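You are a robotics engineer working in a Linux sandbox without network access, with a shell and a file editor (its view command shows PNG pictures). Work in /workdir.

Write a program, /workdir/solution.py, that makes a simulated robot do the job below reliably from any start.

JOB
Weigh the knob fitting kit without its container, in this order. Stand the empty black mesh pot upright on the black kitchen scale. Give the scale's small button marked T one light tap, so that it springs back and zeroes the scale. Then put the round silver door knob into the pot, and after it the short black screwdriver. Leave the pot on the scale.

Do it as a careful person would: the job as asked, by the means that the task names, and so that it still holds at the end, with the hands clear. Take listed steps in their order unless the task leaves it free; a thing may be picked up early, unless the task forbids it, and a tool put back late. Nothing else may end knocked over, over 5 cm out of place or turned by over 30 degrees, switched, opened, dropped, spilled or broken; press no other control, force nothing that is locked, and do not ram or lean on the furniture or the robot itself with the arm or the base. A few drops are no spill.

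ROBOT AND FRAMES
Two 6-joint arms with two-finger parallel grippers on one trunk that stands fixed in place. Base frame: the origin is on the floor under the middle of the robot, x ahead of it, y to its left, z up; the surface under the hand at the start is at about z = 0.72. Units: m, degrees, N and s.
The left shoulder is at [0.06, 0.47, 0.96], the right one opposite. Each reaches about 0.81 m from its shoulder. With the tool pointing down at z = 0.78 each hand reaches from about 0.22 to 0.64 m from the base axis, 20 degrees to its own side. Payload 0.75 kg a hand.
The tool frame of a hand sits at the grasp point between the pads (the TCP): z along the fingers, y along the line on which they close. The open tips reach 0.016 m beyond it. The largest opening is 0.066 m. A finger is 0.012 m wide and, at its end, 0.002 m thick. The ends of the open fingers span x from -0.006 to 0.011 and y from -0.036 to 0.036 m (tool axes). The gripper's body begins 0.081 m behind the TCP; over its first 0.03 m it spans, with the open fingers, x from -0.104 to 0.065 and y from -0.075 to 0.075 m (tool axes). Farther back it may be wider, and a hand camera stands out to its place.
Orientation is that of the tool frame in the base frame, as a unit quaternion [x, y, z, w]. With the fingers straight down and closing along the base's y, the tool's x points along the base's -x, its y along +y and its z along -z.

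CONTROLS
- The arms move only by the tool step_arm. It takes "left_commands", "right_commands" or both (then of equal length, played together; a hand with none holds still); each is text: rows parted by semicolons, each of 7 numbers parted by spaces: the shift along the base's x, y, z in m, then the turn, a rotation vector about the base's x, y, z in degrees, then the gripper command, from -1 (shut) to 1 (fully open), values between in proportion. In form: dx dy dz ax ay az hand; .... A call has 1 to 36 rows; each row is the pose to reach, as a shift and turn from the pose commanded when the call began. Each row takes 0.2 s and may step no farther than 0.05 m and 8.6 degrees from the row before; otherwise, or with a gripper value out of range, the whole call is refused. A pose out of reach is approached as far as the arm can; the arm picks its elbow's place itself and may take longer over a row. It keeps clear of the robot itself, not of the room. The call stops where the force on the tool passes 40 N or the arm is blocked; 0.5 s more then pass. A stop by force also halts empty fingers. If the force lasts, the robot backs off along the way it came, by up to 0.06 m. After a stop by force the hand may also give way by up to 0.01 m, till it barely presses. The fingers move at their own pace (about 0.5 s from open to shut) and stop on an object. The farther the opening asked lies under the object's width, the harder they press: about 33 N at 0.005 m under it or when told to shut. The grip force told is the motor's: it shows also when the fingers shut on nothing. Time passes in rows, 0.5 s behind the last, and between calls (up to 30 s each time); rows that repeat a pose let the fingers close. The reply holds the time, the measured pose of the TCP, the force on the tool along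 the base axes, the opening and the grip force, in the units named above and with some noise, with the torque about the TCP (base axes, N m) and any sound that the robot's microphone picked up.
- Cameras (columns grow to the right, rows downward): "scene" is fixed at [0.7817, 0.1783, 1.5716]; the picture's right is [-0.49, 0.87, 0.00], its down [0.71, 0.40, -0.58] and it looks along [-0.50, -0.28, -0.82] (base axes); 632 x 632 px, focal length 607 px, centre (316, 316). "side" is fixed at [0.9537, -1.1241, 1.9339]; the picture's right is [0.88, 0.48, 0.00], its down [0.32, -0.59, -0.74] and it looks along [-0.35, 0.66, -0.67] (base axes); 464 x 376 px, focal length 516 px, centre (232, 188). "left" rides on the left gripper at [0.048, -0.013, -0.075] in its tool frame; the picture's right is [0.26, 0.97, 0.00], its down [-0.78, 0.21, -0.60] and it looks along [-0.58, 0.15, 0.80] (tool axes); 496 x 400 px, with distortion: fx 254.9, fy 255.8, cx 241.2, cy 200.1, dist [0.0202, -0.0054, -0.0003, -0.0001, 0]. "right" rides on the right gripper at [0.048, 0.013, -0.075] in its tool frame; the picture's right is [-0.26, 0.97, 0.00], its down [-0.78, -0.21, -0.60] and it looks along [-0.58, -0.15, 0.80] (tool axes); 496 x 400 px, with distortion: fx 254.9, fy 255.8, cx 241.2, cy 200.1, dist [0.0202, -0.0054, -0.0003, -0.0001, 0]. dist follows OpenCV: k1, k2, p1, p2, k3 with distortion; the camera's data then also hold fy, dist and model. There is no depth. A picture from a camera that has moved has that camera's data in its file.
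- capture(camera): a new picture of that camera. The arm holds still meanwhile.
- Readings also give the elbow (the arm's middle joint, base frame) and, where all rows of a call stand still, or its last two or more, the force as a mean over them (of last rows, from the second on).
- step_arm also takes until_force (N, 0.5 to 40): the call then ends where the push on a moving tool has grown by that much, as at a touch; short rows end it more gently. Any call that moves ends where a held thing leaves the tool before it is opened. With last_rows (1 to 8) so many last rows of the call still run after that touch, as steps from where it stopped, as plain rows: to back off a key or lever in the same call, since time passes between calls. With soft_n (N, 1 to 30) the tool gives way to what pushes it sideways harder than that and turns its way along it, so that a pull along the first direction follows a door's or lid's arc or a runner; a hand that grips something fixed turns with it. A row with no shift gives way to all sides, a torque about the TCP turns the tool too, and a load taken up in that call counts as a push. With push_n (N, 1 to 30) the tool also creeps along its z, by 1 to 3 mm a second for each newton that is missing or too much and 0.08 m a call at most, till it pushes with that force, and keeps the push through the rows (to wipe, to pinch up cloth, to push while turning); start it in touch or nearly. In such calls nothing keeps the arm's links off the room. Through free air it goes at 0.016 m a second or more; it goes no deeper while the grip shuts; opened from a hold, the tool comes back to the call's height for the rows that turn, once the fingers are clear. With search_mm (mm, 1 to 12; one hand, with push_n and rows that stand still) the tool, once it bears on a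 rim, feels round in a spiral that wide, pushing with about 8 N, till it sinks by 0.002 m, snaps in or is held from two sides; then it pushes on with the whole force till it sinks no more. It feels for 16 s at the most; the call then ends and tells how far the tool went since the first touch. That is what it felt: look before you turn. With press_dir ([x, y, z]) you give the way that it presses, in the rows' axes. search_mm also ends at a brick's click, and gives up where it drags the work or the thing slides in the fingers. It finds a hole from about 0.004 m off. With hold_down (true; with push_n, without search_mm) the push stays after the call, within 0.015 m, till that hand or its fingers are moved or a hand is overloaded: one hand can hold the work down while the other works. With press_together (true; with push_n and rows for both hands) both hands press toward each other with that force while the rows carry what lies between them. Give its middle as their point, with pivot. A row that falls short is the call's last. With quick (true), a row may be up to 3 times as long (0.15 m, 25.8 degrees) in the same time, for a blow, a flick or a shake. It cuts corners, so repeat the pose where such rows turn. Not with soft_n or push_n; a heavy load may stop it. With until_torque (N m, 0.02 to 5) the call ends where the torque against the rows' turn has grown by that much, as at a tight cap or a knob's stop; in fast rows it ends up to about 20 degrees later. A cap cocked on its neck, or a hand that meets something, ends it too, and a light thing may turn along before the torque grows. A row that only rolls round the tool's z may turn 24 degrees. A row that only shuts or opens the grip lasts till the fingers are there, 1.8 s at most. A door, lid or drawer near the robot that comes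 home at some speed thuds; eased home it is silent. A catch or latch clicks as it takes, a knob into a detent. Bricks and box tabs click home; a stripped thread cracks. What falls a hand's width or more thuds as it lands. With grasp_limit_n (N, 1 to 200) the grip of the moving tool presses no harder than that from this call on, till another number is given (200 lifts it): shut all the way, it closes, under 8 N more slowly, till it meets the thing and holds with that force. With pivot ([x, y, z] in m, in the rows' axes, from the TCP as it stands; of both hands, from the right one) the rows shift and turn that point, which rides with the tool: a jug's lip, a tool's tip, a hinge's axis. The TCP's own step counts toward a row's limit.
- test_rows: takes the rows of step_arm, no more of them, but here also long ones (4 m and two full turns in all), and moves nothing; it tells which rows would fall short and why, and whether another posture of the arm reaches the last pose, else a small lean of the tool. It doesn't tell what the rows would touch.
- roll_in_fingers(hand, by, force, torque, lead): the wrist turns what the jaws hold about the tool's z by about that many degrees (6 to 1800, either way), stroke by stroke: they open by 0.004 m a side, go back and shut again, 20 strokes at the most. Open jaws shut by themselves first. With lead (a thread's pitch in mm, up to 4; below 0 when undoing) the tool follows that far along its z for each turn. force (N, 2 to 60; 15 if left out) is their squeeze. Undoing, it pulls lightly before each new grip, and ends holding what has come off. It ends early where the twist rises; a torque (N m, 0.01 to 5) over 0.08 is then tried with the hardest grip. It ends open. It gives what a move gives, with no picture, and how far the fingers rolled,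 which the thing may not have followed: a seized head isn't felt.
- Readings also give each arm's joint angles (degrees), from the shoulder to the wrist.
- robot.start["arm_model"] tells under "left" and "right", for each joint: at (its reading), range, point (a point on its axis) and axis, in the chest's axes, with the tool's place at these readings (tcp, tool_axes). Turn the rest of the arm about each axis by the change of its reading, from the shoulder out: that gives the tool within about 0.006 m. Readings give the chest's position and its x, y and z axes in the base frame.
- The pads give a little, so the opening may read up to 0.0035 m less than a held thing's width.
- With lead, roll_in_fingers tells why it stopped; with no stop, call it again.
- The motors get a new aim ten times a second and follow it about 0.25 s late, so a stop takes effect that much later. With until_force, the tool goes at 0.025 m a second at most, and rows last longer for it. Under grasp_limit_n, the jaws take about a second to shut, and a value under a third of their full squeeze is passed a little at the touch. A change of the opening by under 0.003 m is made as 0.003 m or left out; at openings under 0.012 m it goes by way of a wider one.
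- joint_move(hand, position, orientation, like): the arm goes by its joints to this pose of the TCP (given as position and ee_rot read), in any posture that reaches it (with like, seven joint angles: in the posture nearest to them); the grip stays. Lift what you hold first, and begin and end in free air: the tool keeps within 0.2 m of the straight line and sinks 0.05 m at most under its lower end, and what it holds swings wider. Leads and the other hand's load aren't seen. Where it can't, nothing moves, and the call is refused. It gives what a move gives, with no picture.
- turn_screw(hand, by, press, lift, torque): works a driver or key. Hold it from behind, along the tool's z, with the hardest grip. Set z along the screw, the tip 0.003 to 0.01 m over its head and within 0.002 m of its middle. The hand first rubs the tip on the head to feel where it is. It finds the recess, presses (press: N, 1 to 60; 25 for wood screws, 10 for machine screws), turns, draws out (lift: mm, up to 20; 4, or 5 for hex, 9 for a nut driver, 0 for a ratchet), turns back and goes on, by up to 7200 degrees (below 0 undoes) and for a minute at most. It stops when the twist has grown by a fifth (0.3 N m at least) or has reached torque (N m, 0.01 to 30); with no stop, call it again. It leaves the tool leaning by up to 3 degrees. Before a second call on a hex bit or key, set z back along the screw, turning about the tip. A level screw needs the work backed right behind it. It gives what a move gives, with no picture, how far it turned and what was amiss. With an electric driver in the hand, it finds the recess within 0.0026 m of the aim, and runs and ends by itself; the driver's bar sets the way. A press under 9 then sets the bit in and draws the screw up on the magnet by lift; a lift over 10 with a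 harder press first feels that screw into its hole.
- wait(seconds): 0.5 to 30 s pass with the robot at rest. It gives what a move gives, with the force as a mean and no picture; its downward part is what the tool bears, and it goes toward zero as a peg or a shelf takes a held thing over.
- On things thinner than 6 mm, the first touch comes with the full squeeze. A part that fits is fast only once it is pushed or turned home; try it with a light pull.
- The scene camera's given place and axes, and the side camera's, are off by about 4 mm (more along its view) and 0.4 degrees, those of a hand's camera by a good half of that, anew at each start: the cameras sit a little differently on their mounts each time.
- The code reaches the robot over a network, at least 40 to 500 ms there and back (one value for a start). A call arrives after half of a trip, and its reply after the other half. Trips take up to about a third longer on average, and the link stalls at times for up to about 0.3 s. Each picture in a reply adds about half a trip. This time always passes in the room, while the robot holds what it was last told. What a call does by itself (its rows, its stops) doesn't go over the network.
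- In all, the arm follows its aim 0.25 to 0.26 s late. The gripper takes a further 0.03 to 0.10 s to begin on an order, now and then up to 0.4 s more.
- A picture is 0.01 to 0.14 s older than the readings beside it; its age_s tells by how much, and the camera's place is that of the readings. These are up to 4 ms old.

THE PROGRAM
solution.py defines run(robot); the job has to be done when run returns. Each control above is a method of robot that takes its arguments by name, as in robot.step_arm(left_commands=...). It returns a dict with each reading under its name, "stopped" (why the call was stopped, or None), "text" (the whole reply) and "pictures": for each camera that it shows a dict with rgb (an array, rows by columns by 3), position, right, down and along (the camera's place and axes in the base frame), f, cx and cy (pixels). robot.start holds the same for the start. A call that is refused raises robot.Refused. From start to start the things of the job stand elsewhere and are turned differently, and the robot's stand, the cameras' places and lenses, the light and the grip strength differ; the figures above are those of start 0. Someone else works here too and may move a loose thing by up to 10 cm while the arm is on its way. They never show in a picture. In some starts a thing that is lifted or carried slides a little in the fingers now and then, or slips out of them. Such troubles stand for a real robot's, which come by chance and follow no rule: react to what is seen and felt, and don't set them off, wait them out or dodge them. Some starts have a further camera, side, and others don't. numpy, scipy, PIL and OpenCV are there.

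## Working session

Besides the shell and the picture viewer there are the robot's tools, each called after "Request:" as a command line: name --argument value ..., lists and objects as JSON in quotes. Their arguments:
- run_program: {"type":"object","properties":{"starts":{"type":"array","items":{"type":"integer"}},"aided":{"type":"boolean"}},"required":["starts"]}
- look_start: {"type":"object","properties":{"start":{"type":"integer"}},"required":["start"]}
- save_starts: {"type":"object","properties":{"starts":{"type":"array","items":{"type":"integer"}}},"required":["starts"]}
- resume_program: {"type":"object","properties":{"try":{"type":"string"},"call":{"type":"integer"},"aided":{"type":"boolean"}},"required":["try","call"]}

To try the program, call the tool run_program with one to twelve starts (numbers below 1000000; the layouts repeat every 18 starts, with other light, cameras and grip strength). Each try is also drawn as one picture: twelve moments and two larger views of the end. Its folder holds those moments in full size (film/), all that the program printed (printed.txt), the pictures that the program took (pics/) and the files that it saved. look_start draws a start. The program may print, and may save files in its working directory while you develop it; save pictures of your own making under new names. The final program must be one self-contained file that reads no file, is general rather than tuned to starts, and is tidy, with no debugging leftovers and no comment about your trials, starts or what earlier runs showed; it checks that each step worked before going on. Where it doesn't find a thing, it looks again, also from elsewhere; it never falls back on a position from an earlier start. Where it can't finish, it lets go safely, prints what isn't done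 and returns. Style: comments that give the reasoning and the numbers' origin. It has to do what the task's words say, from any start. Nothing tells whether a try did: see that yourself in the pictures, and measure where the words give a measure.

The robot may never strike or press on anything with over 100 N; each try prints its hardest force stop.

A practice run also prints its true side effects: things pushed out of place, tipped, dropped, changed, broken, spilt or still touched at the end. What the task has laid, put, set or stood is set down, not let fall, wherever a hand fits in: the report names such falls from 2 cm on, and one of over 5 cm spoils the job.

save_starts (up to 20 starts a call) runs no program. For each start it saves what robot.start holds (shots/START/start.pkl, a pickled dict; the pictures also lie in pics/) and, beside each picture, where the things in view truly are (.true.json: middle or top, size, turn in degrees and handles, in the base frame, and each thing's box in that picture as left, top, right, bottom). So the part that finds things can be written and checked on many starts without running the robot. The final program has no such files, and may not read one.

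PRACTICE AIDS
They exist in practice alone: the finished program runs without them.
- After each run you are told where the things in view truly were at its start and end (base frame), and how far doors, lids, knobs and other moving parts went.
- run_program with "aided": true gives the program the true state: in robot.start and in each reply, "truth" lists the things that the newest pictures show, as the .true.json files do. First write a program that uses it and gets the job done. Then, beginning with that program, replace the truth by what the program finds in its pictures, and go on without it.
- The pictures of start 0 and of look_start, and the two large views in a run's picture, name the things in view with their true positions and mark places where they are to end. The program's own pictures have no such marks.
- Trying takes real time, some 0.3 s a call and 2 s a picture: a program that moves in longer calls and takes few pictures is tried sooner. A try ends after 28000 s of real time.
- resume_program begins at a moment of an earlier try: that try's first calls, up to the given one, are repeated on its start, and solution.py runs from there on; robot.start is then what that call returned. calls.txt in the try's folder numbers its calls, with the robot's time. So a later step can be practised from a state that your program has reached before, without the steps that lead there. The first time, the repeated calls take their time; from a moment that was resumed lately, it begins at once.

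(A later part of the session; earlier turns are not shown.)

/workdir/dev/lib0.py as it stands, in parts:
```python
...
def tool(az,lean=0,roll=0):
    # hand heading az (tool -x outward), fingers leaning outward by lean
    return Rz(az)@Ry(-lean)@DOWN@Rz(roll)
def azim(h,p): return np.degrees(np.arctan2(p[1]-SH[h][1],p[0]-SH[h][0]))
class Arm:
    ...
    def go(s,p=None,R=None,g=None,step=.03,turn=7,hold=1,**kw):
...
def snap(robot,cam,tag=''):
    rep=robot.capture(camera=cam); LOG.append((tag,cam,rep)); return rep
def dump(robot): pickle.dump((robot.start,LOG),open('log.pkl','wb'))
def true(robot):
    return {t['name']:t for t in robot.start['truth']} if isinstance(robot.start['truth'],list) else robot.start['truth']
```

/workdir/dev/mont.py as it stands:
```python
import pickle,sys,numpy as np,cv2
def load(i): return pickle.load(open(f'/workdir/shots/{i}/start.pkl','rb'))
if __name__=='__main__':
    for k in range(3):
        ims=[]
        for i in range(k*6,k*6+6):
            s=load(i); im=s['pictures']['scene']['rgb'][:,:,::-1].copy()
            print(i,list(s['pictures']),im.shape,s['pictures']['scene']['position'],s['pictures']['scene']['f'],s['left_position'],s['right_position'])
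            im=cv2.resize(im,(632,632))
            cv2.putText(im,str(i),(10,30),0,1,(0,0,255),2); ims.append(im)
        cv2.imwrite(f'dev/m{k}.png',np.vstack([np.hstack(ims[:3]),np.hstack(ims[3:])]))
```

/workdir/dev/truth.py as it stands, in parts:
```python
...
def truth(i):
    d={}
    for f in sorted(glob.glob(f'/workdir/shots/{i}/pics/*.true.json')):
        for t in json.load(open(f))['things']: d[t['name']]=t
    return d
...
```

Request:
run_program --starts '[1]' --aided true

```text
start 1: the program ran to its end; ended at 78 s after 63 calls; force stops 0; side effects: none; picture: runs/002_start1/film.png
truly, at the start (base frame, m): pen pot middle [0.447, -0.16, 0.769], turned 10.0 degrees; kitchen scale pan top [0.468, 0.0, 0.738], turned -90.0 degrees; kitchen scale tare button middle [0.364, -0.055, 0.739], slid to -0.0 (shut 0.0, open 0.002); spare door knob middle [0.358, 0.274, 0.734], turned -78.0 degrees; stubby screwdriver middle [0.496, 0.202, 0.736], turned 42.0 degrees; kitchen scale middle [0.45, 0.0, 0.729], turned -90.0 degrees
truly, at the end (base frame, m): pen pot middle [0.447, -0.16, 0.769], turned 10.0 degrees; kitchen scale pan top [0.468, 0.0, 0.738], turned -90.0 degrees; kitchen scale tare button middle [0.364, -0.055, 0.739], slid to -0.0 (shut 0.0, open 0.002); spare door knob middle [0.358, 0.274, 0.734], turned -78.0 degrees; stubby screwdriver middle [0.496, 0.202, 0.736], turned 42.0 degrees; kitchen scale middle [0.45, 0.0, 0.729], turned -90.0 degrees; left door panel middle [0.746, -0.125, 0.78], turned 1.0 degrees; cordless screwdriver middle [0.661, 0.486, 0.741], turned 8.0 degrees; screwdriver battery middle [0.671, 0.41, 0.741], turned 8.0 degrees; padded batten middle [0.75, 0.145, 0.743], turned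 -91.0 degrees
truly, parts that move: kitchen scale tare button slides from 0 (shut) to 2 (open) mm: -0 at the start, -0 to -0 on the way, -0 at the end; screwdriver reverse button slides from 0 (shut) to 3 (open) mm: -0 at the start, -0 to -0 on the way, -0 at the end
0, 1.1, 45.8, -1.2] 
left t34.8 cmd [0.358 0.274 0.78 ] err [-0.5  0.1  7. ] rot [-0.9  0.  -0. ] F [3.8, -2.1, 6.5] w 0.066 0.0 q [32.9, 21.1, 0.0, 119.4, 1.3, 39.0, -1.5] 
left t37.8 cmd [0.496 0.202 0.9  ] err [-3.9  4.2 -1. ] rot [-0.7  0.4 -0.3] F [-20.3, 11.9, -3.5] w 0.066 0.1 q [31.1, 33.9, 0.0, 71.0, 0.9, 75.2, -1.1] 
left t40.0 cmd [0.496 0.202 0.82 ] err [-2.2  1.5  6.4] rot [-0.9  0.   0. ] F [4.9, -2.5, 5.9] w 0.066 0.1 q [31.3, 39.3, 0.0, 76.1, 0.9, 64.2, -0.8] 
left t42.1 cmd [0.496 0.202 0.78 ] err [-1.9  1.2  7. ] rot [-0.9 -0.1  0. ] F [5.6, -2.4, 4.6] w 0.066 0.0 q [31.3, 43.1, 0.0, 77.2, 0.9, 59.1, -0.8] 
left t45.9 cmd [0.33 0.4  1.  ] err [2.7 0.6 3.1] rot [-0.8  0.3 -0.3] F [13.5, -4.2, 2.6] w 0.066 0.0 q [13.7, -13.4, 0.0, 115.5, 0.9, 78.1, 13.1] 
right t49.5 cmd [ 0.447 -0.16   1.   ] err [-3.4 -3.1  2.5] rot [ 0.7  1.  -0.4] F [-5.6, -5.1, -0.6] w 0.066 0.1 q [38.2, 27.7, 0.0, 61.4, 1.2, 91.2, -0.2] 
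right t51.7 cmd [ 0.447 -0.16   0.92 ] err [-1.6 -1.3  9.1] rot [ 1.1  0.6 -0.2] F [-0.3, 0.5, 5.6] w 0.066 0.0 q [38.2, 29.6, 0.0, 72.5, 1.2, 77.8, -0.6] 
right t54.0 cmd [ 0.447 -0.16   0.86 ] err [-1.2 -0.8  8.1] rot [ 1.   0.5 -0. ] F [1.3, 2.8, 5.9] w 0.066 0.0 q [38.3, 33.4, 0.0, 78.1, 1.2, 68.3, -0.9] 
right t56.0 cmd [ 0.447 -0.16   0.95 ] err [ -3.1  -2.8 -15.9] rot [-0.5  2.6  0.2] F [-0.8, 0.4, -9.0] w 0.066 0.2 q [38.2, 30.9, 0.0, 69.4, 1.2, 82.3, -0.9] 
right t57.8 cmd [ 0.43 -0.08  0.95] err [-2.2 -5.4 -1.1] rot [-0.2  1.7  0. ] F [-11.0, -12.0, -2.3] w 0.066 0.1 q [45.8, 30.8, 0.0, 67.0, 1.2, 73.5, -0.8] 
right t60.5 cmd [ 0.45 -0.03  0.88] err [ 0.6 -5.7  5.7] rot [0.8 0.7 0. ] F [1.4, 0.2, 5.4] w 0.066 0.2 q [47.6, 37.3, 0.0, 69.9, 1.5, 52.7, -1.5] 
right t63.4 cmd [ 0.364 -0.055  0.85 ] err [ 0.1 -3.8  6.5] rot [ 0.9  0.6 -0. ] F [3.0, 1.6, 2.4] w 0.0 25.8 q [53.2, 37.4, 0.0, 73.3, 1.0, 69.0, -1.0] 
right t65.8 cmd [ 0.364 -0.055  0.8  ] err [-1.4 -4.9  4.9] rot [ 0.7  0.6 -0. ] F [2.3, 2.6, 4.3] w 0.0 25.7 q [53.2, 41.6, 0.0, 76.3, 1.0, 62.0, -1.0] 
right t68.1 cmd [ 0.364 -0.055  0.775] err [-1.1 -4.1  6.6] rot [ 0.6  0.7 -0. ] F [1.6, 1.4, 5.5] w 0.0 26.1 q [53.3, 44.2, 0.0, 76.3, 1.0, 59.4, -1.0] 
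right t73.8 cmd [ 0.364 -0.055  0.8  ] err [-3.6 -7.  -5.7] rot [-2.4  2.  -0.2] F [-5.0, -7.1, -2.6] w 0.0 25.9 q [53.6, 44.3, 0.0, 73.5, 0.1, 65.3, -120.1] 
right t77.3 cmd [ 0.364 -0.055  0.8  ] err [-3.6 -5.4 -6.6] rot [ -2.9  -1.1 -64. ] F [9.9, 11.9, -1.7] w 0.0 25.9 q [54.2, 44.2, 0.0, 73.7, -1.3, 64.7, -175.0]
```

```bash
cd /workdir; ls runs/002_start1 | head; head -c 3800 runs/002_start1/printed.txt; head -5 runs/002_start1/calls.txt | cut -c1-200
cat > dev/sheet.py <<'E'
import numpy as np,cv2
def sheet(ims,cols,w=None,out='/workdir/dev/v.png',labels=None,gamma=1):
    ims=[np.ascontiguousarray(i[:,:,::-1]) for i in ims]
    w=w or ims[0].shape[1]; h=int(round(ims[0].shape[0]*w/ims[0].shape[1]))
    ims=[cv2.resize(i,(w,h),interpolation=cv2.INTER_AREA if i.shape[1]>w else cv2.INTER_CUBIC) for i in ims]
    if gamma!=1: ims=[(255*(i/255.)**gamma).astype(np.uint8) for i in ims]
    for k,i in enumerate(ims): cv2.putText(i,str(labels[k] if labels else k),(4,16),0,.5,(0,0,255),1)
    while len(ims)%cols: ims.append(np.zeros_like(ims[0]))
    cv2.imwrite(out,np.vstack([np.hstack(ims[k:k+cols]) for k in range(0,len(ims),cols)]))
E
python3 - <<'E'
import sys,pickle; sys.path.insert(0,'/workdir/dev')
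from sheet import *
st,L=pickle.load(open('/workdir/runs/002_start1/log.pkl','rb'))
idx=[k for k,(t,c,r) in enumerate(L) if c!='scene']
sheet([L[k][2]['pictures'][L[k][1]]['rgb'] for k in idx],5,370,labels=idx)
E
```

```text
calls.txt
film
film.png
log.pkl
pics
printed.txt
solution.py
<class 'list'> [{'name': 'pen pot', 'centre': [0.447, -0.16, 0.769], 'size': [0.08, 0.08, 0.098], 'yaw': 10.0, 'tilt': 0, 'foot_top_z': [0.72, 0.818]}, {'name': 'kitchen scale pan', 'top': [0.468, 0.0, 0.738], 'size': [0.146, 0.14], 'yaw': -90.0}, {'name': 'kitchen scale tare button', 'centre': [0.364, -0.055, 0.7
right t3.9 cmd [ 0.33 -0.5   1.  ] err [-2.2  1.6  8.6] rot [ 0.9 -0.3  0.2] F [1.9, 1.9, 6.5] w 0.066 0.1 q [-6.7, -16.0, 0.0, 116.9, 1.0, 79.0, -7.1] 
time_s: 3.9
left_position: [0.3279, 0.1352, 1.0342]
left_ee_rot: [0.0, 1.0, 0.006, -0.004]
left_wrist_force: [-3.9, 5.3, -4.5]
left_ft_torque: [-0.16, -0.26, 0.02]
left_grip_width: 0.066
left_finger_force: 0.2
left_joint angles: [51.4, 14.3, 0.0, 76.0, 0.0, 90.5, 51.3]
left_elbow: [0.1419, 0.367, 1.236]
right_position: [0.3278, -0.4984, 1.0086]
right_ee_rot: [-0.002, 1.0, 0.008, 0.003]
right_wrist_force: [1.9, 1.9, 6.5]
right_ft_torque: [-0.08, 0.4, -0.02]
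right_grip_width: 0.066
right_finger_force: 0.1
right_joint angles: [-6.7, -16.0, 0.0, 116.9, 1.0, 79.0, -7.1]
right_elbow: [0.035, -0.467, 1.2649]
right joints allow a turn about the tool's z of: [180.0, -160.0]
chest position: [-0.0, 0.0001, 0.96]
chest axes: [[1.0, 0.0, 0.0], [0.0, 1.0, 0.0], [0.0, 0.0, 1.0]] dict_keys(['stopped', 'text', 'time_s', 'left_position', 'left_ee_rot', 'left_wrist_force', 'left_ft_torque', 'left_grip_width', 'left_finger_force', 'left_joint angles', 'left_elbow', 'right_position', 'right_ee_rot', 'right_wrist_force', 'right_ft_torque', 'right_grip_width', 'right_finger_force', 'right_joint angles', 'right_elbow', "right joints allow a turn about the tool's z of", 'chest position', 'chest axes', 'truth', 'pictures']) dict_keys([])
left t6.5 cmd [0.43 0.12 0.95] err [-4.9  3.3  0.8] rot [-0.2  0.9 -0.1] F [-14.1, 12.5, -3.0] w 0.066 0.1 q [43.2, 24.1, 0.0, 77.7, 0.9, 68.7, -0.6] 
left t9.2 cmd [0.45 0.05 0.9 ] err [-0.2  1.3  5.2] rot [-0.7  0.2 -0.2] F [3.8, -3.6, 5.3] w 0.066 0.1 q [46.8, 30.7, 0.0, 79.1, 1.2, 44.9, -1.1] 
left t11.7 cmd [0.45 0.05 0.85] err [-0.7  0.8  6.3] rot [-0.7  0.3 -0. ] F [3.5, -4.0, 6.3] w 0.0 25.4 q [46.8, 34.7, 0.0, 82.3, 1.3, 37.9, -1.1] 
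left t14.8 cmd [0.45 0.05 0.85] err [-1.3  2.  -2.3] rot [-0.4  0.2 -0.7] F [6.4, -6.3, -0.2] w 0.0 25.6 q [53.8, 34.9, 0.0, 87.5, -36.8, 33.5, 62.7] 
left t18.8 cmd [0.45 0.05 0.85] err [-4.   4.  -0.4] rot [-0.3  1.1 -0.7] F [-14.6, 9.6, 3.9] w 0.033 0.0 q [37.7, 34.0, 0.0, 93.9, 63.6, 31.3, -90.0] 
left t23.4 cmd [0.4  0.1  0.85] err [-2.2  4.9  1.5] rot [ 0.1 -0.3 -0.5] F [-12.2, 15.6, -0.1] w 0.033 0.1 q [50.5, 31.5, 0.0, 85.5, -9.7, 57.1, 57.4] 
left t27.1 cmd [0.4 0.1 0.8] err [-2.1  0.5  5.4] rot [-0.8  0.2 -0.1] F [0.8, -0.8, 5.9] w 0.066 0.0 q [47.3, 34.4, 0.0, 90.5, 1.0, 44.6, -0.9] 
left t30.6 cmd [0.358 0.274 0.9  ] err [-1.   0.2 -3.2] rot [-0.2  1.3 -0. ] F [10.7, -8.3, -3.9] w 0.066 0.0 q [32.9, 8.0, 0.0, 112.6, 1.1, 60.4, -1.1] 
left t32.8 cmd [0.358 0.274 0.82 ] err [ 0.5 -0.4  5.8] rot [-0.9  0.  -0. ] F [3.1, -2.4, 6.2] w 0.066 0.0 q [32.9, 15.7, 0.0, 118.0, 1.1, 45.8, -1.2] 
left t34.8 cmd [0.358 0.274 0.78 ] err [-0.5  0.1  7. ] rot [-0.9  0.  -0. ] F [3.8, -2.1, 6.5] w 0.066 0.0 q [32.9, 21.1, 0.0, 119.4, 1.3, 39.0, -1.5] 
left t37.8 cmd [0.496 0.202 0.9  ] err [-3.9  4.2 -1. ] rot [-0.7  0.4 -0.3] F [-20.3, 11.9, -3.5] w 0.066 0.1 q [31.1, 33.9, 0.0, 71.0, 0.9, 75.2, -1.1] 
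left t40.0 cmd [0.496 0.202 0.82 ] err [-2.2  1.5  6.4] rot [-0.9  0.   0. ] F [4.9, -2.5, 5.9] w 0.066 0.1 q [31.3, 39.3, 0.0, 76.1, 0.9, 64.2, -0.8] 
left t42.1 cmd [0.496 0.202 0.78 ] err [-1.9  1.2  7. ] rot [-0.9 -0.1  0. ] F [5.6, -2.4, 4.6] w 0.066 0.0 q [31.3, 43.1, 0.0, 77.2, 0.9, 59.1, -0.8] 
left t45.9 cmd [0.33 0.4  1.  ] err [2.7 0.6 3.1] rot [-0.8  0.3 -0.3] F [13.5, -4.2, 2.6] w 0.066 0.0 q [13.7, -13.4, 0.0, 115.5, 1 3.9 s step_arm
2 6.5 s step_arm
3 6.8 s capture
4 7.3 s capture
5 9.2 s step_arm
```

View /workdir/dev/v.png

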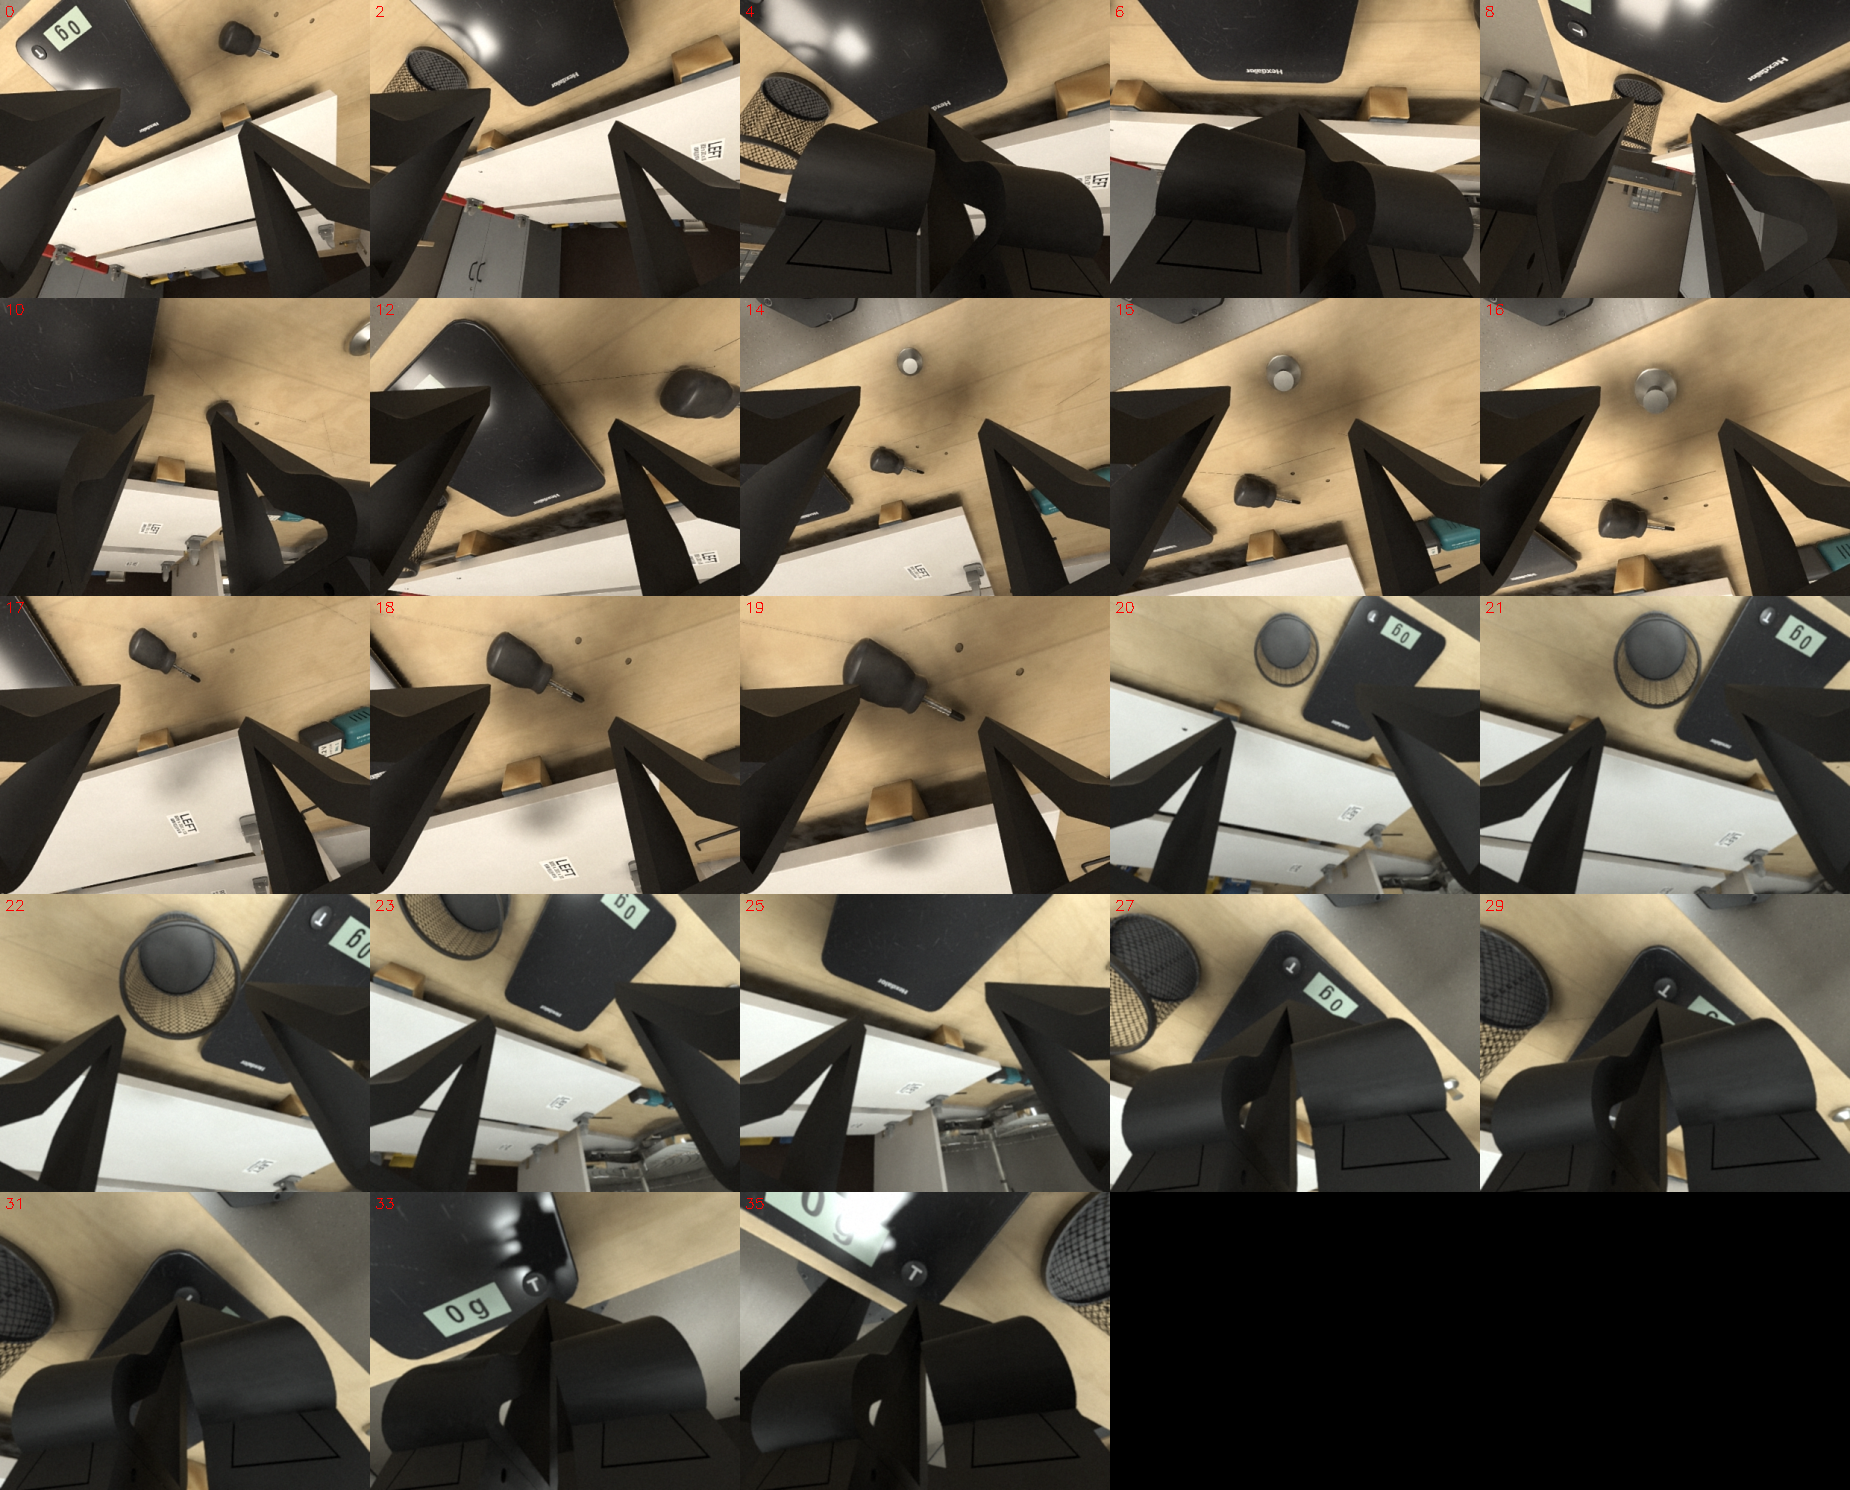

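```bash
cd /workdir; cat > dev/cam0.py <<'E'
import numpy as np,cv2
class Cam:
    def __init__(s,pic):
        s.rgb=pic['rgb']; s.p=np.array(pic['position'],float)
        M=np.array([pic['right'],pic['down'],pic['along']],float).T
        u,_,v=np.linalg.svd(M); s.R=u@v
        s.f=np.array([pic['f'],pic.get('fy',pic['f'])]); s.c=np.array([pic['cx'],pic['cy']]); s.k=np.array(pic.get('dist',np.zeros(5)),float)
    def proj(s,P):
        q=(np.asarray(P)-s.p)@s.R; x=q[...,0]/q[...,2]; y=q[...,1]/q[...,2]; r=x*x+y*y; k=s.k
        g=1+k[0]*r+k[1]*r*r+k[4]*r**3
        return np.stack([x*g+2*k[2]*x*y+k[3]*(r+2*x*x),y*g+k[2]*(r+2*y*y)+2*k[3]*x*y],-1)*s.f+s.c
    def ray(s,uv):
        K=np.array([[s.f[0],0,s.c[0]],[0,s.f[1],s.c[1]],[0,0,1]])
        n=cv2.undistortPoints(np.array(uv,float).reshape(-1,1,2),K,s.k).reshape(-1,2)
        return np.c_[n,np.ones(len(n))]@s.R.T
    def plane(s,uv,z):
        d=s.ray(uv); return s.p+d*((z-s.p[2])/d[:,2:])
    def warp(s,o,a,b,na,nb):
        A,B=np.meshgrid(np.arange(na),np.arange(nb)); P=np.array(o)+A[...,None]*np.array(a)+B[...,None]*np.array(b)
        uv=s.proj(P).astype(np.float32); return cv2.remap(s.rgb,uv[...,0],uv[...,1],cv2.INTER_CUBIC)
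E
python3 - <<'E'
import sys,pickle; sys.path.insert(0,'/workdir/dev')
from sheet import *; from cam0 import *; from mont import load; from truth import truth
ims=[]
for i in (1,4,13,14):
    c=Cam(load(i)['pictures']['scene']); sc=truth(i)['kitchen scale']['centre']
    im=c.warp([sc[0]+.125,sc[1]+.1,.738],[0,-.0005,0],[-.0005,0,0],400,500)
    for k in range(0,500,20): im[k,:4]=(255,0,0)
    ims.append(im)
sheet(ims,4,gamma=.7)
E
python3 - <<'E'
import sys,pickle; sys.path.insert(0,'/workdir/dev')
from sheet import *; from cam0 import *
from scipy.spatial.transform import Rotation as Rot
st,L=pickle.load(open('/workdir/runs/002_start1/log.pkl','rb'))
ims=[]
for k,h in [(1,'left'),(3,'left'),(5,'left'),(7,'left'),(9,'left'),(11,'left'),(13,'left'),(24,'right'),(26,'right'),(28,'right'),(34,'right'),(36,'right')]:
    r=L[k][2]; c=Cam(r['pictures']['scene']); p=np.array(r[h+'_position']); R=Rot.from_quat(r[h+'_ee_rot']).as_matrix()
    v=R.T@(p-c.p); v/=np.linalg.norm(v); print(k,v.round(2))
    w=r[h+'_grip_width']/2
    if abs(v[0])>abs(v[1]): im=c.warp(p-R[:,1]*.075-R[:,2]*.12,R[:,1]*.0005,R[:,2]*.0005,300,300)
    else: im=c.warp(p-R[:,0]*.075-R[:,2]*.12-np.sign(v[1])*w*R[:,1],R[:,0]*.0005,R[:,2]*.0005,300,300)
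    im=(255*(im/255.)**.55).astype(np.uint8)
    im[::20,::20]=(255,0,0); im[240,148:153]=(0,255,0); im[272,148:153]=(0,255,0)
    ims.append(im)
sheet(ims,6,out='/workdir/dev/v2.png')
E
```

```text
Traceback (most recent call last):
  File "<stdin>", line 7, in <module>
KeyError: 'left_position'
```

View /workdir/dev/v.png

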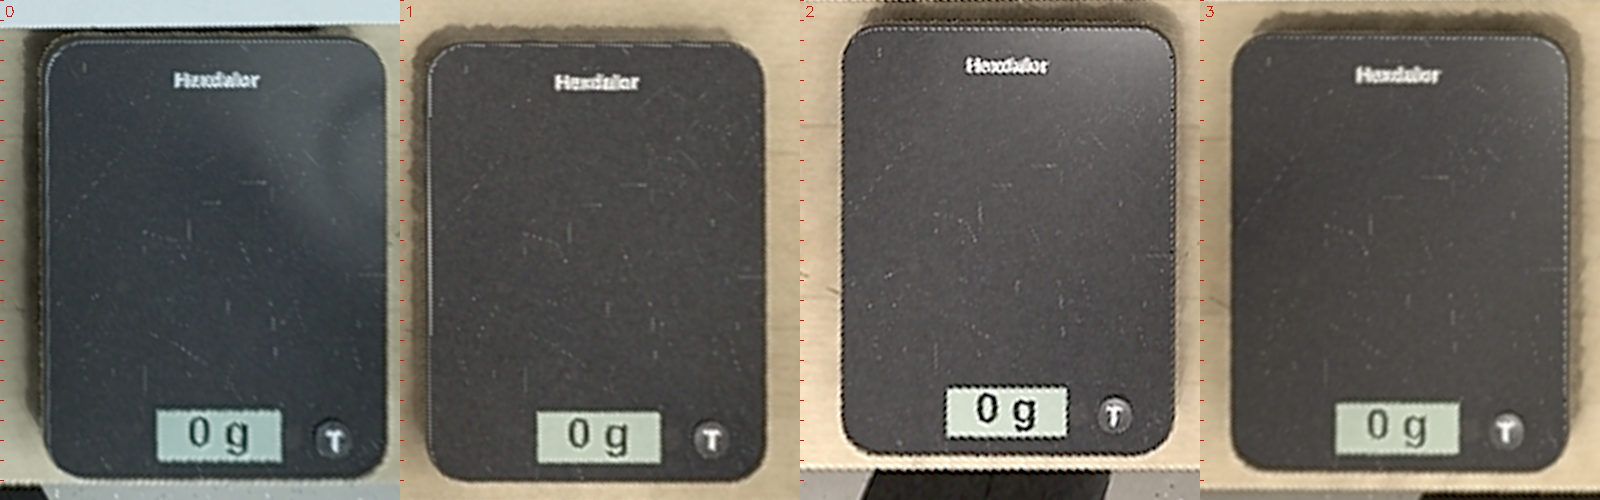

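View /workdir/dev/v2.png

```text
The path /workdir/dev/v2.png does not exist. Please provide a valid path.
```

```bash
cd /workdir; python3 - <<'E'
import sys,pickle; sys.path.insert(0,'/workdir/dev')
from sheet import *; from cam0 import *
from scipy.spatial.transform import Rotation as Rot
st,L=pickle.load(open('/workdir/runs/002_start1/log.pkl','rb'))
print(L[0][2].keys(),L[0][2]['text'],{k:v for k,v in L[0][2]['pictures']['left'].items() if k!='rgb'})
# mounts
from mont import load
M={}
for h in('left','right'):
  A=[]
  for i in range(18):
    s=load(i); c=Cam(s['pictures'][h]); R=Rot.from_quat(s[h+'_ee_rot']).as_matrix(); p=np.array(s[h+'_position'])
    A.append(np.r_[R.T@(c.p-p)*1e3,Rot.from_matrix(R.T@c.R).as_rotvec(degrees=True),c.f,c.c,c.k[:2]])
  A=np.array(A); np.set_printoptions(precision=3,suppress=True,linewidth=150); print(h,A.mean(0),'\n',A.std(0)); M[h]=A[1]
ims=[]
for k,h,w in [(1,'left',.066),(3,'left',.066),(5,'left',0),(7,'left',0),(9,'left',.033),(11,'left',.033),(13,'left',.066),(24,'right',.066),(26,'right',.066),(28,'right',0),(34,'right',0),(36,'right',0)]:
    c=Cam(L[k][2]['pictures']['scene']); hc=Cam(L[k-1][2]['pictures'][h]); R=hc.R@Rot.from_rotvec(M[h][3:6],degrees=True).as_matrix().T; p=hc.p-R@M[h][:3]/1e3
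    v=R.T@(p-c.p); v/=np.linalg.norm(v); print(k,v.round(2),end=' ')
    w=w/2
    if abs(v[0])>abs(v[1]): im=c.warp(p-R[:,1]*.075-R[:,2]*.12,R[:,1]*.0005,R[:,2]*.0005,300,300)
    else: im=c.warp(p-R[:,0]*.075-R[:,2]*.12-np.sign(v[1])*w*R[:,1],R[:,0]*.0005,R[:,2]*.0005,300,300)
    im=(255*(im/255.)**.55).astype(np.uint8)
    im[::20,::20]=(255,0,0); im[240,148:153]=(0,255,0); im[272,148:153]=(0,255,0)
    ims.append(im)
sheet(ims,6,out='/workdir/dev/v2.png')
E
```

```text
dict_keys(['stopped', 'text', 'taken', 'truth', 'pictures']) taken {'position': array([0.3738, 0.1562, 1.0171]), 'right': array([ 0.4838,  0.8735, -0.0556]), 'down': array([ 0.6312, -0.3041,  0.7136]), 'along': array([ 0.6063, -0.3802, -0.6984]), 'f': 254.9, 'cx': 241.2, 'cy': 200.1, 'fy': 255.8, 'dist': array([ 0.0202, -0.0054, -0.0003, -0.0001,  0.    ]), 'model': 'radial', 'age_s': 0.045}
left [ 47.757 -12.531 -74.773 -31.144 -23.955  72.452 254.9   255.8   241.2   200.1     0.02   -0.005] 
 [0.261 0.313 0.157 0.057 0.082 0.069 0.    0.    0.    0.    0.    0.   ]
right [ 47.796  12.578 -75.294 -25.667 -33.379 100.805 254.9   255.8   241.2   200.1     0.02   -0.005] 
 [0.227 0.203 0.152 0.055 0.058 0.064 0.    0.    0.    0.    0.    0.   ]
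1 [ 0.33 -0.8   0.49] 3 [ 0.31 -0.81  0.49] 5 [ 0.33 -0.78  0.53] 7 [ 0.73 -0.64  0.25] 9 [ 0.21 -0.7   0.68] 11 [ 0.8  -0.37  0.47] 13 [ 0.28 -0.74  0.61] 24 [0.95 0.   0.31] 26 [0.97 0.06 0.23] 28 [0.83 0.19 0.52] 34 [-0.54  0.57  0.62] 36 [-0.78 -0.15  0.61] 
```

View /workdir/dev/v2.png

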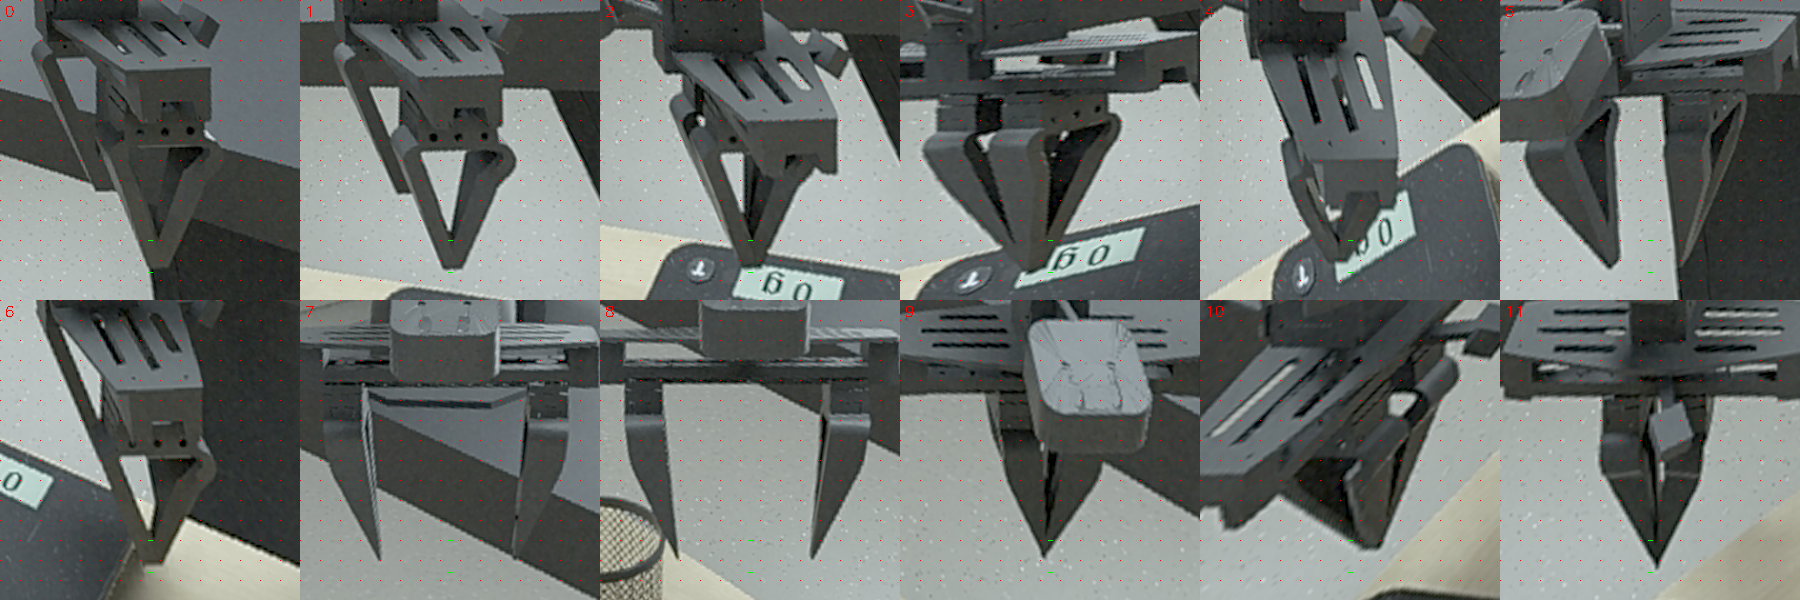

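```bash
cd /workdir; cat > dev/fit0.py <<'E'
import sys; sys.path.insert(0,'/workdir/dev')
import numpy as np,cv2,copy
from cam0 import Cam
from scipy.spatial.transform import Rotation as Rot
from scipy.optimize import least_squares
from scipy.ndimage import map_coordinates
MOUNT={'left':(np.array([.04776,-.01253,-.07477]),Rot.from_rotvec([-31.144,-23.955,72.452],degrees=True).as_matrix()),
       'right':(np.array([.0478,.01258,-.07529]),Rot.from_rotvec([-25.667,-33.379,100.805],degrees=True).as_matrix())}
def toolpose(c,h):
    R=c.R@MOUNT[h][1].T; return c.p-R@MOUNT[h][0],R
def finger_pts(w,side):
    P=[]
    for z,hx,yi,yo in[(.016,.006,0,.002),(-.029,.0245,.002,.024),(-.042,.030,.002,.026),(-.052,.028,.002,.027)]:
        P+=[[sx*hx,side*(w/2+y),z] for sx in(-1,1) for y in(yi,yo)]
    return np.array(P)
def finger_mask(c,h,w,grow=5):
    p,R=toolpose(c,h); m=np.zeros(c.rgb.shape[:2],np.uint8); c0=copy.copy(c); c0.k=np.zeros(5)
    for s in(-1,1):
        uv=c0.proj(p+finger_pts(w,s)@R.T); cv2.fillConvexPoly(m,cv2.convexHull(np.clip(uv,-3000,3000).astype(np.int32)),1)
    return cv2.dilate(m,np.ones((2*grow+1,)*2,np.uint8))
def rrect(cx,cy,a,b,r,step):
    P=[];N=[]
    for sx,sy,a0 in[(1,1,0),(-1,1,90),(-1,-1,180),(1,-1,270)]:
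        if r>0:
            for t in np.radians(a0+np.linspace(10,80,5)):
                n=np.array([np.cos(t),np.sin(t)]); P.append(np.array([cx+sx*(a-r),cy+sy*(b-r)])+r*n); N.append(n)
    e=max(r,.002)
    for s in(-1,1):
        for y in np.linspace(-b+e,b-e,int(2*(b-e)/step)+1): P.append([cx+s*a,cy+y]); N.append([s,0])
        for x in np.linspace(-a+e,a-e,int(2*(a-e)/step)+1): P.append([cx+x,cy+s*b]); N.append([0,s])
    return np.array(P),np.array(N,float)
def scale_model(sc,cp):
    P,N=rrect(0,0,.11,.085,.02,.006); k=((cp[:2]-sc[:2]-P)*N).sum(1)<0.01; P,N=P[k],N[k]
    P2,N2=rrect(-.088,0,.013,.031,0,.003)
    P=np.r_[P,P2];N=np.r_[N,-N2]
    return np.c_[P+sc[:2],np.full(len(P),.738)],np.c_[N,np.zeros(len(P))]
def moved(c,pv,x):
    d=copy.copy(c); Q=Rot.from_rotvec(x[3:6]).as_matrix(); d.R=Q@c.R; d.p=pv+x[:3]+Q@(c.p-pv); return d
def normals(c,P,N):
    T=np.cross([0,0,1.],N); uv=c.proj(P); t=c.proj(P+1e-4*T)-uv; n=np.c_[t[:,1],-t[:,0]]; n/=np.linalg.norm(n,axis=1)[:,None]
    n*=np.sign(((c.proj(P+1e-4*N)-uv)*n).sum(1))[:,None]; return uv,n
def fit(c,h,w,sc):
    g=cv2.GaussianBlur(np.sqrt(c.rgb.astype(np.float32).mean(2)),(0,0),.8); m=finger_mask(c,h,w); m[:3]=m[-3:]=1; m[:,:3]=m[:,-3:]=1
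    pv,_=toolpose(c,h); P,N=scale_model(sc,c.p); k=(P-c.p)@c.R[:,2]>.03; P,N=P[k],N[k]
    gx=cv2.Sobel(g,-1,1,0)/8*(1-m); gy=cv2.Sobel(g,-1,0,1)/8*(1-m); gx=cv2.GaussianBlur(gx,(0,0),2); gy=cv2.GaussianBlur(gy,(0,0),2)
    S=lambda im,uv,cv=0:map_coordinates(im,[uv[...,1],uv[...,0]],order=1,cval=cv)
    best=(-1,0)
    for a in np.arange(-8,8.1,1):
      for b in np.arange(-8,8.1,1):
        for d in(-3,0,3):
          x=np.r_[0,0,0,np.radians([a,b,d])]; uv,n=normals(moved(c,pv,x),P,N); s=np.clip(S(gx,uv)*n[:,0]+S(gy,uv)*n[:,1],0,.6).sum()
          if s>best[0]: best=(s,x)
    x=best[1]
    for reach in(14,10,6,4,3,3):
        uv,n=normals(moved(c,pv,x),P,N); t=np.arange(-reach,reach+.1,.25); q=uv[:,None]+t[None,:,None]*n[:,None]
        d=S(g,q+.75*n[:,None])-S(g,q-.75*n[:,None]); d[S(m.astype(np.float32),q,1)>0]=0; j=d.argmax(1); ok=(d.max(1)>1)&(j>0)&(j<len(t)-1)
        E=uv+t[j][:,None]*n
        r=least_squares(lambda x:np.r_[((moved(c,pv,x).proj(P[ok])-E[ok])*n[ok]).sum(1),x[:3]/.02],x,loss='cauchy',f_scale=reach/6,x_scale=[.01]*3+[.05]*3); x=r.x
    sd=np.sqrt(np.diag(np.linalg.inv(r.jac.T@r.jac)))*.4
    im=c.rgb.copy(); im[m>0]=im[m>0]//2+np.array([0,0,60],np.uint8)
    for u in moved(c,pv,x).proj(P): cv2.circle(im,tuple(np.clip(u,-999,999).round().astype(int).tolist()),1,(255,0,0),-1)
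    return x,sd,ok.sum(),np.median(abs(r.fun)),im
E
cat > dev/e2.py <<'E'
def run(robot):
    T=true(robot); Arm.show=lambda s:None
    L=Arm(robot,'left'); R=Arm(robot,'right')
    sc=np.array(T['kitchen scale']['centre'])
    L.go([.33,.45,1.0],tool(0)); 
    for A,sg in((R,-1),(L,1)):
      h=A.h
      for d,z,lean,da in [(.08,1.0,0,0),(.08,.94,0,0),(.08,.88,0,0),(.08,.94,0,0),(.12,.94,0,0),(.08,.94,0,0),(.08,.94,-5,0),(.08,.94,5,0),(.08,.94,0,0),(.1,.92,15,0),(.1,.92,15,20),(.1,.92,15,-20),(.06,.9,0,90*sg),(.06,.9,0,-90*sg),(.1,.88,10,0)]:
        az=azim(h,sc); p=np.r_[sc[:2]+[-.05,0]-d*.5*np.array([np.cos(np.radians(az)),np.sin(np.radians(az))]),z]
        rep=A.go(p,tool(azim(h,p)+da,lean),1,hold=2); snap(robot,h,(rep,A.cp,A.cR))
      A.go([.33,sg*.45,1.0],tool(0))
    dump(robot)
E
cat dev/lib0.py dev/e2.py > solution.py
```

```text
(no output)
```

Request:
run_program --starts '[7,12]' --aided true

```text
start 7: the program ran to its end; ended at 78 s after 63 calls; force stops 0; side effects: none; picture: runs/003_start7/film.png
truly, at the start (base frame, m): pen pot middle [0.367, -0.243, 0.769], turned -23.0 degrees; kitchen scale pan top [0.418, -0.05, 0.738], turned -90.0 degrees; kitchen scale tare button middle [0.314, -0.105, 0.739], slid to -0.0 (shut 0.0, open 0.002); spare door knob middle [0.315, 0.226, 0.734], turned 78.0 degrees; stubby screwdriver middle [0.442, 0.267, 0.736], turned 166.0 degrees; kitchen scale middle [0.4, -0.05, 0.729], turned -90.0 degrees; left door panel middle [0.696, -0.175, 0.78], turned 1.0 degrees; padded batten middle [0.7, 0.095, 0.743], turned -91.0 degrees
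truly, at the end (base frame, m): pen pot middle [0.367, -0.243, 0.769], turned -23.0 degrees; kitchen scale pan top [0.418, -0.05, 0.738], turned -90.0 degrees; kitchen scale tare button middle [0.314, -0.105, 0.739], slid to -0.0 (shut 0.0, open 0.002); spare door knob middle [0.315, 0.226, 0.734], turned 78.0 degrees; stubby screwdriver middle [0.442, 0.267, 0.736], turned 166.0 degrees; screwdriver battery middle [0.621, 0.36, 0.741], turned 8.0 degrees
truly, parts that move: kitchen scale tare button slides from 0 (shut) to 2 (open) mm: -0 at the start, -0 to -0 on the way, -0 at the end; screwdriver forward button slides from 0 (shut) to 3 (open) mm: -0 at the start, -0 to -0 on the way, -0 at the end; screwdriver reverse button slides from 0 (shut) to 3 (open) mm: -0 at the start, -0 to -0 on the way, -0 at the end; screwdriver bit holder turns from 0 (shut) to 360 (open) degrees: 0 at the start, 0 to 0 on the way, 0 at the end

start 12: the program ran to its end; ended at 79 s after 63 calls; force stops 0; side effects: none; picture: runs/003_start12/film.png
truly, at the start (base frame, m): pen pot middle [0.407, -0.256, 0.769], turned -66.0 degrees; kitchen scale pan top [0.468, -0.05, 0.738], turned -90.0 degrees; kitchen scale tare button middle [0.364, -0.105, 0.739], slid to -0.0 (shut 0.0, open 0.002); spare door knob middle [0.5, 0.08, 0.734], turned -125.0 degrees; stubby screwdriver middle [0.456, 0.175, 0.736], turned -42.0 degrees; kitchen scale middle [0.45, -0.05, 0.729], turned -90.0 degrees
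truly, at the end (base frame, m): pen pot middle [0.407, -0.256, 0.769], turned -66.0 degrees; kitchen scale pan top [0.468, -0.05, 0.738], turned -90.0 degrees; kitchen scale tare button middle [0.364, -0.105, 0.739], slid to -0.0 (shut 0.0, open 0.002); spare door knob middle [0.5, 0.08, 0.734], turned -125.0 degrees; stubby screwdriver middle [0.456, 0.175, 0.736], turned -42.0 degrees; kitchen scale middle [0.45, -0.05, 0.729], turned -90.0 degrees; left door panel middle [0.746, -0.175, 0.78], turned 1.0 degrees; padded batten middle [0.75, -0.265, 0.743], turned -89.0 degrees; padded batten middle [0.75, 0.095, 0.743], turned -91.0 degrees
truly, parts that move: kitchen scale tare button slides from 0 (shut) to 2 (open) mm: -0 at the start, -0 to -0 on the way, -0 at the end; screwdriver forward button slides from 0 (shut) to 3 (open) mm: -0 at the start, -0 to -0 on the way, -0 at the end; screwdriver reverse button slides from 0 (shut) to 3 (open) mm: -0 at the start, -0 to -0 on the way, -0 at the end; screwdriver bit holder turns from 0 (shut) to 360 (open) degrees: 0 at the start, 0 to 0 on the way, 0 at the end
```

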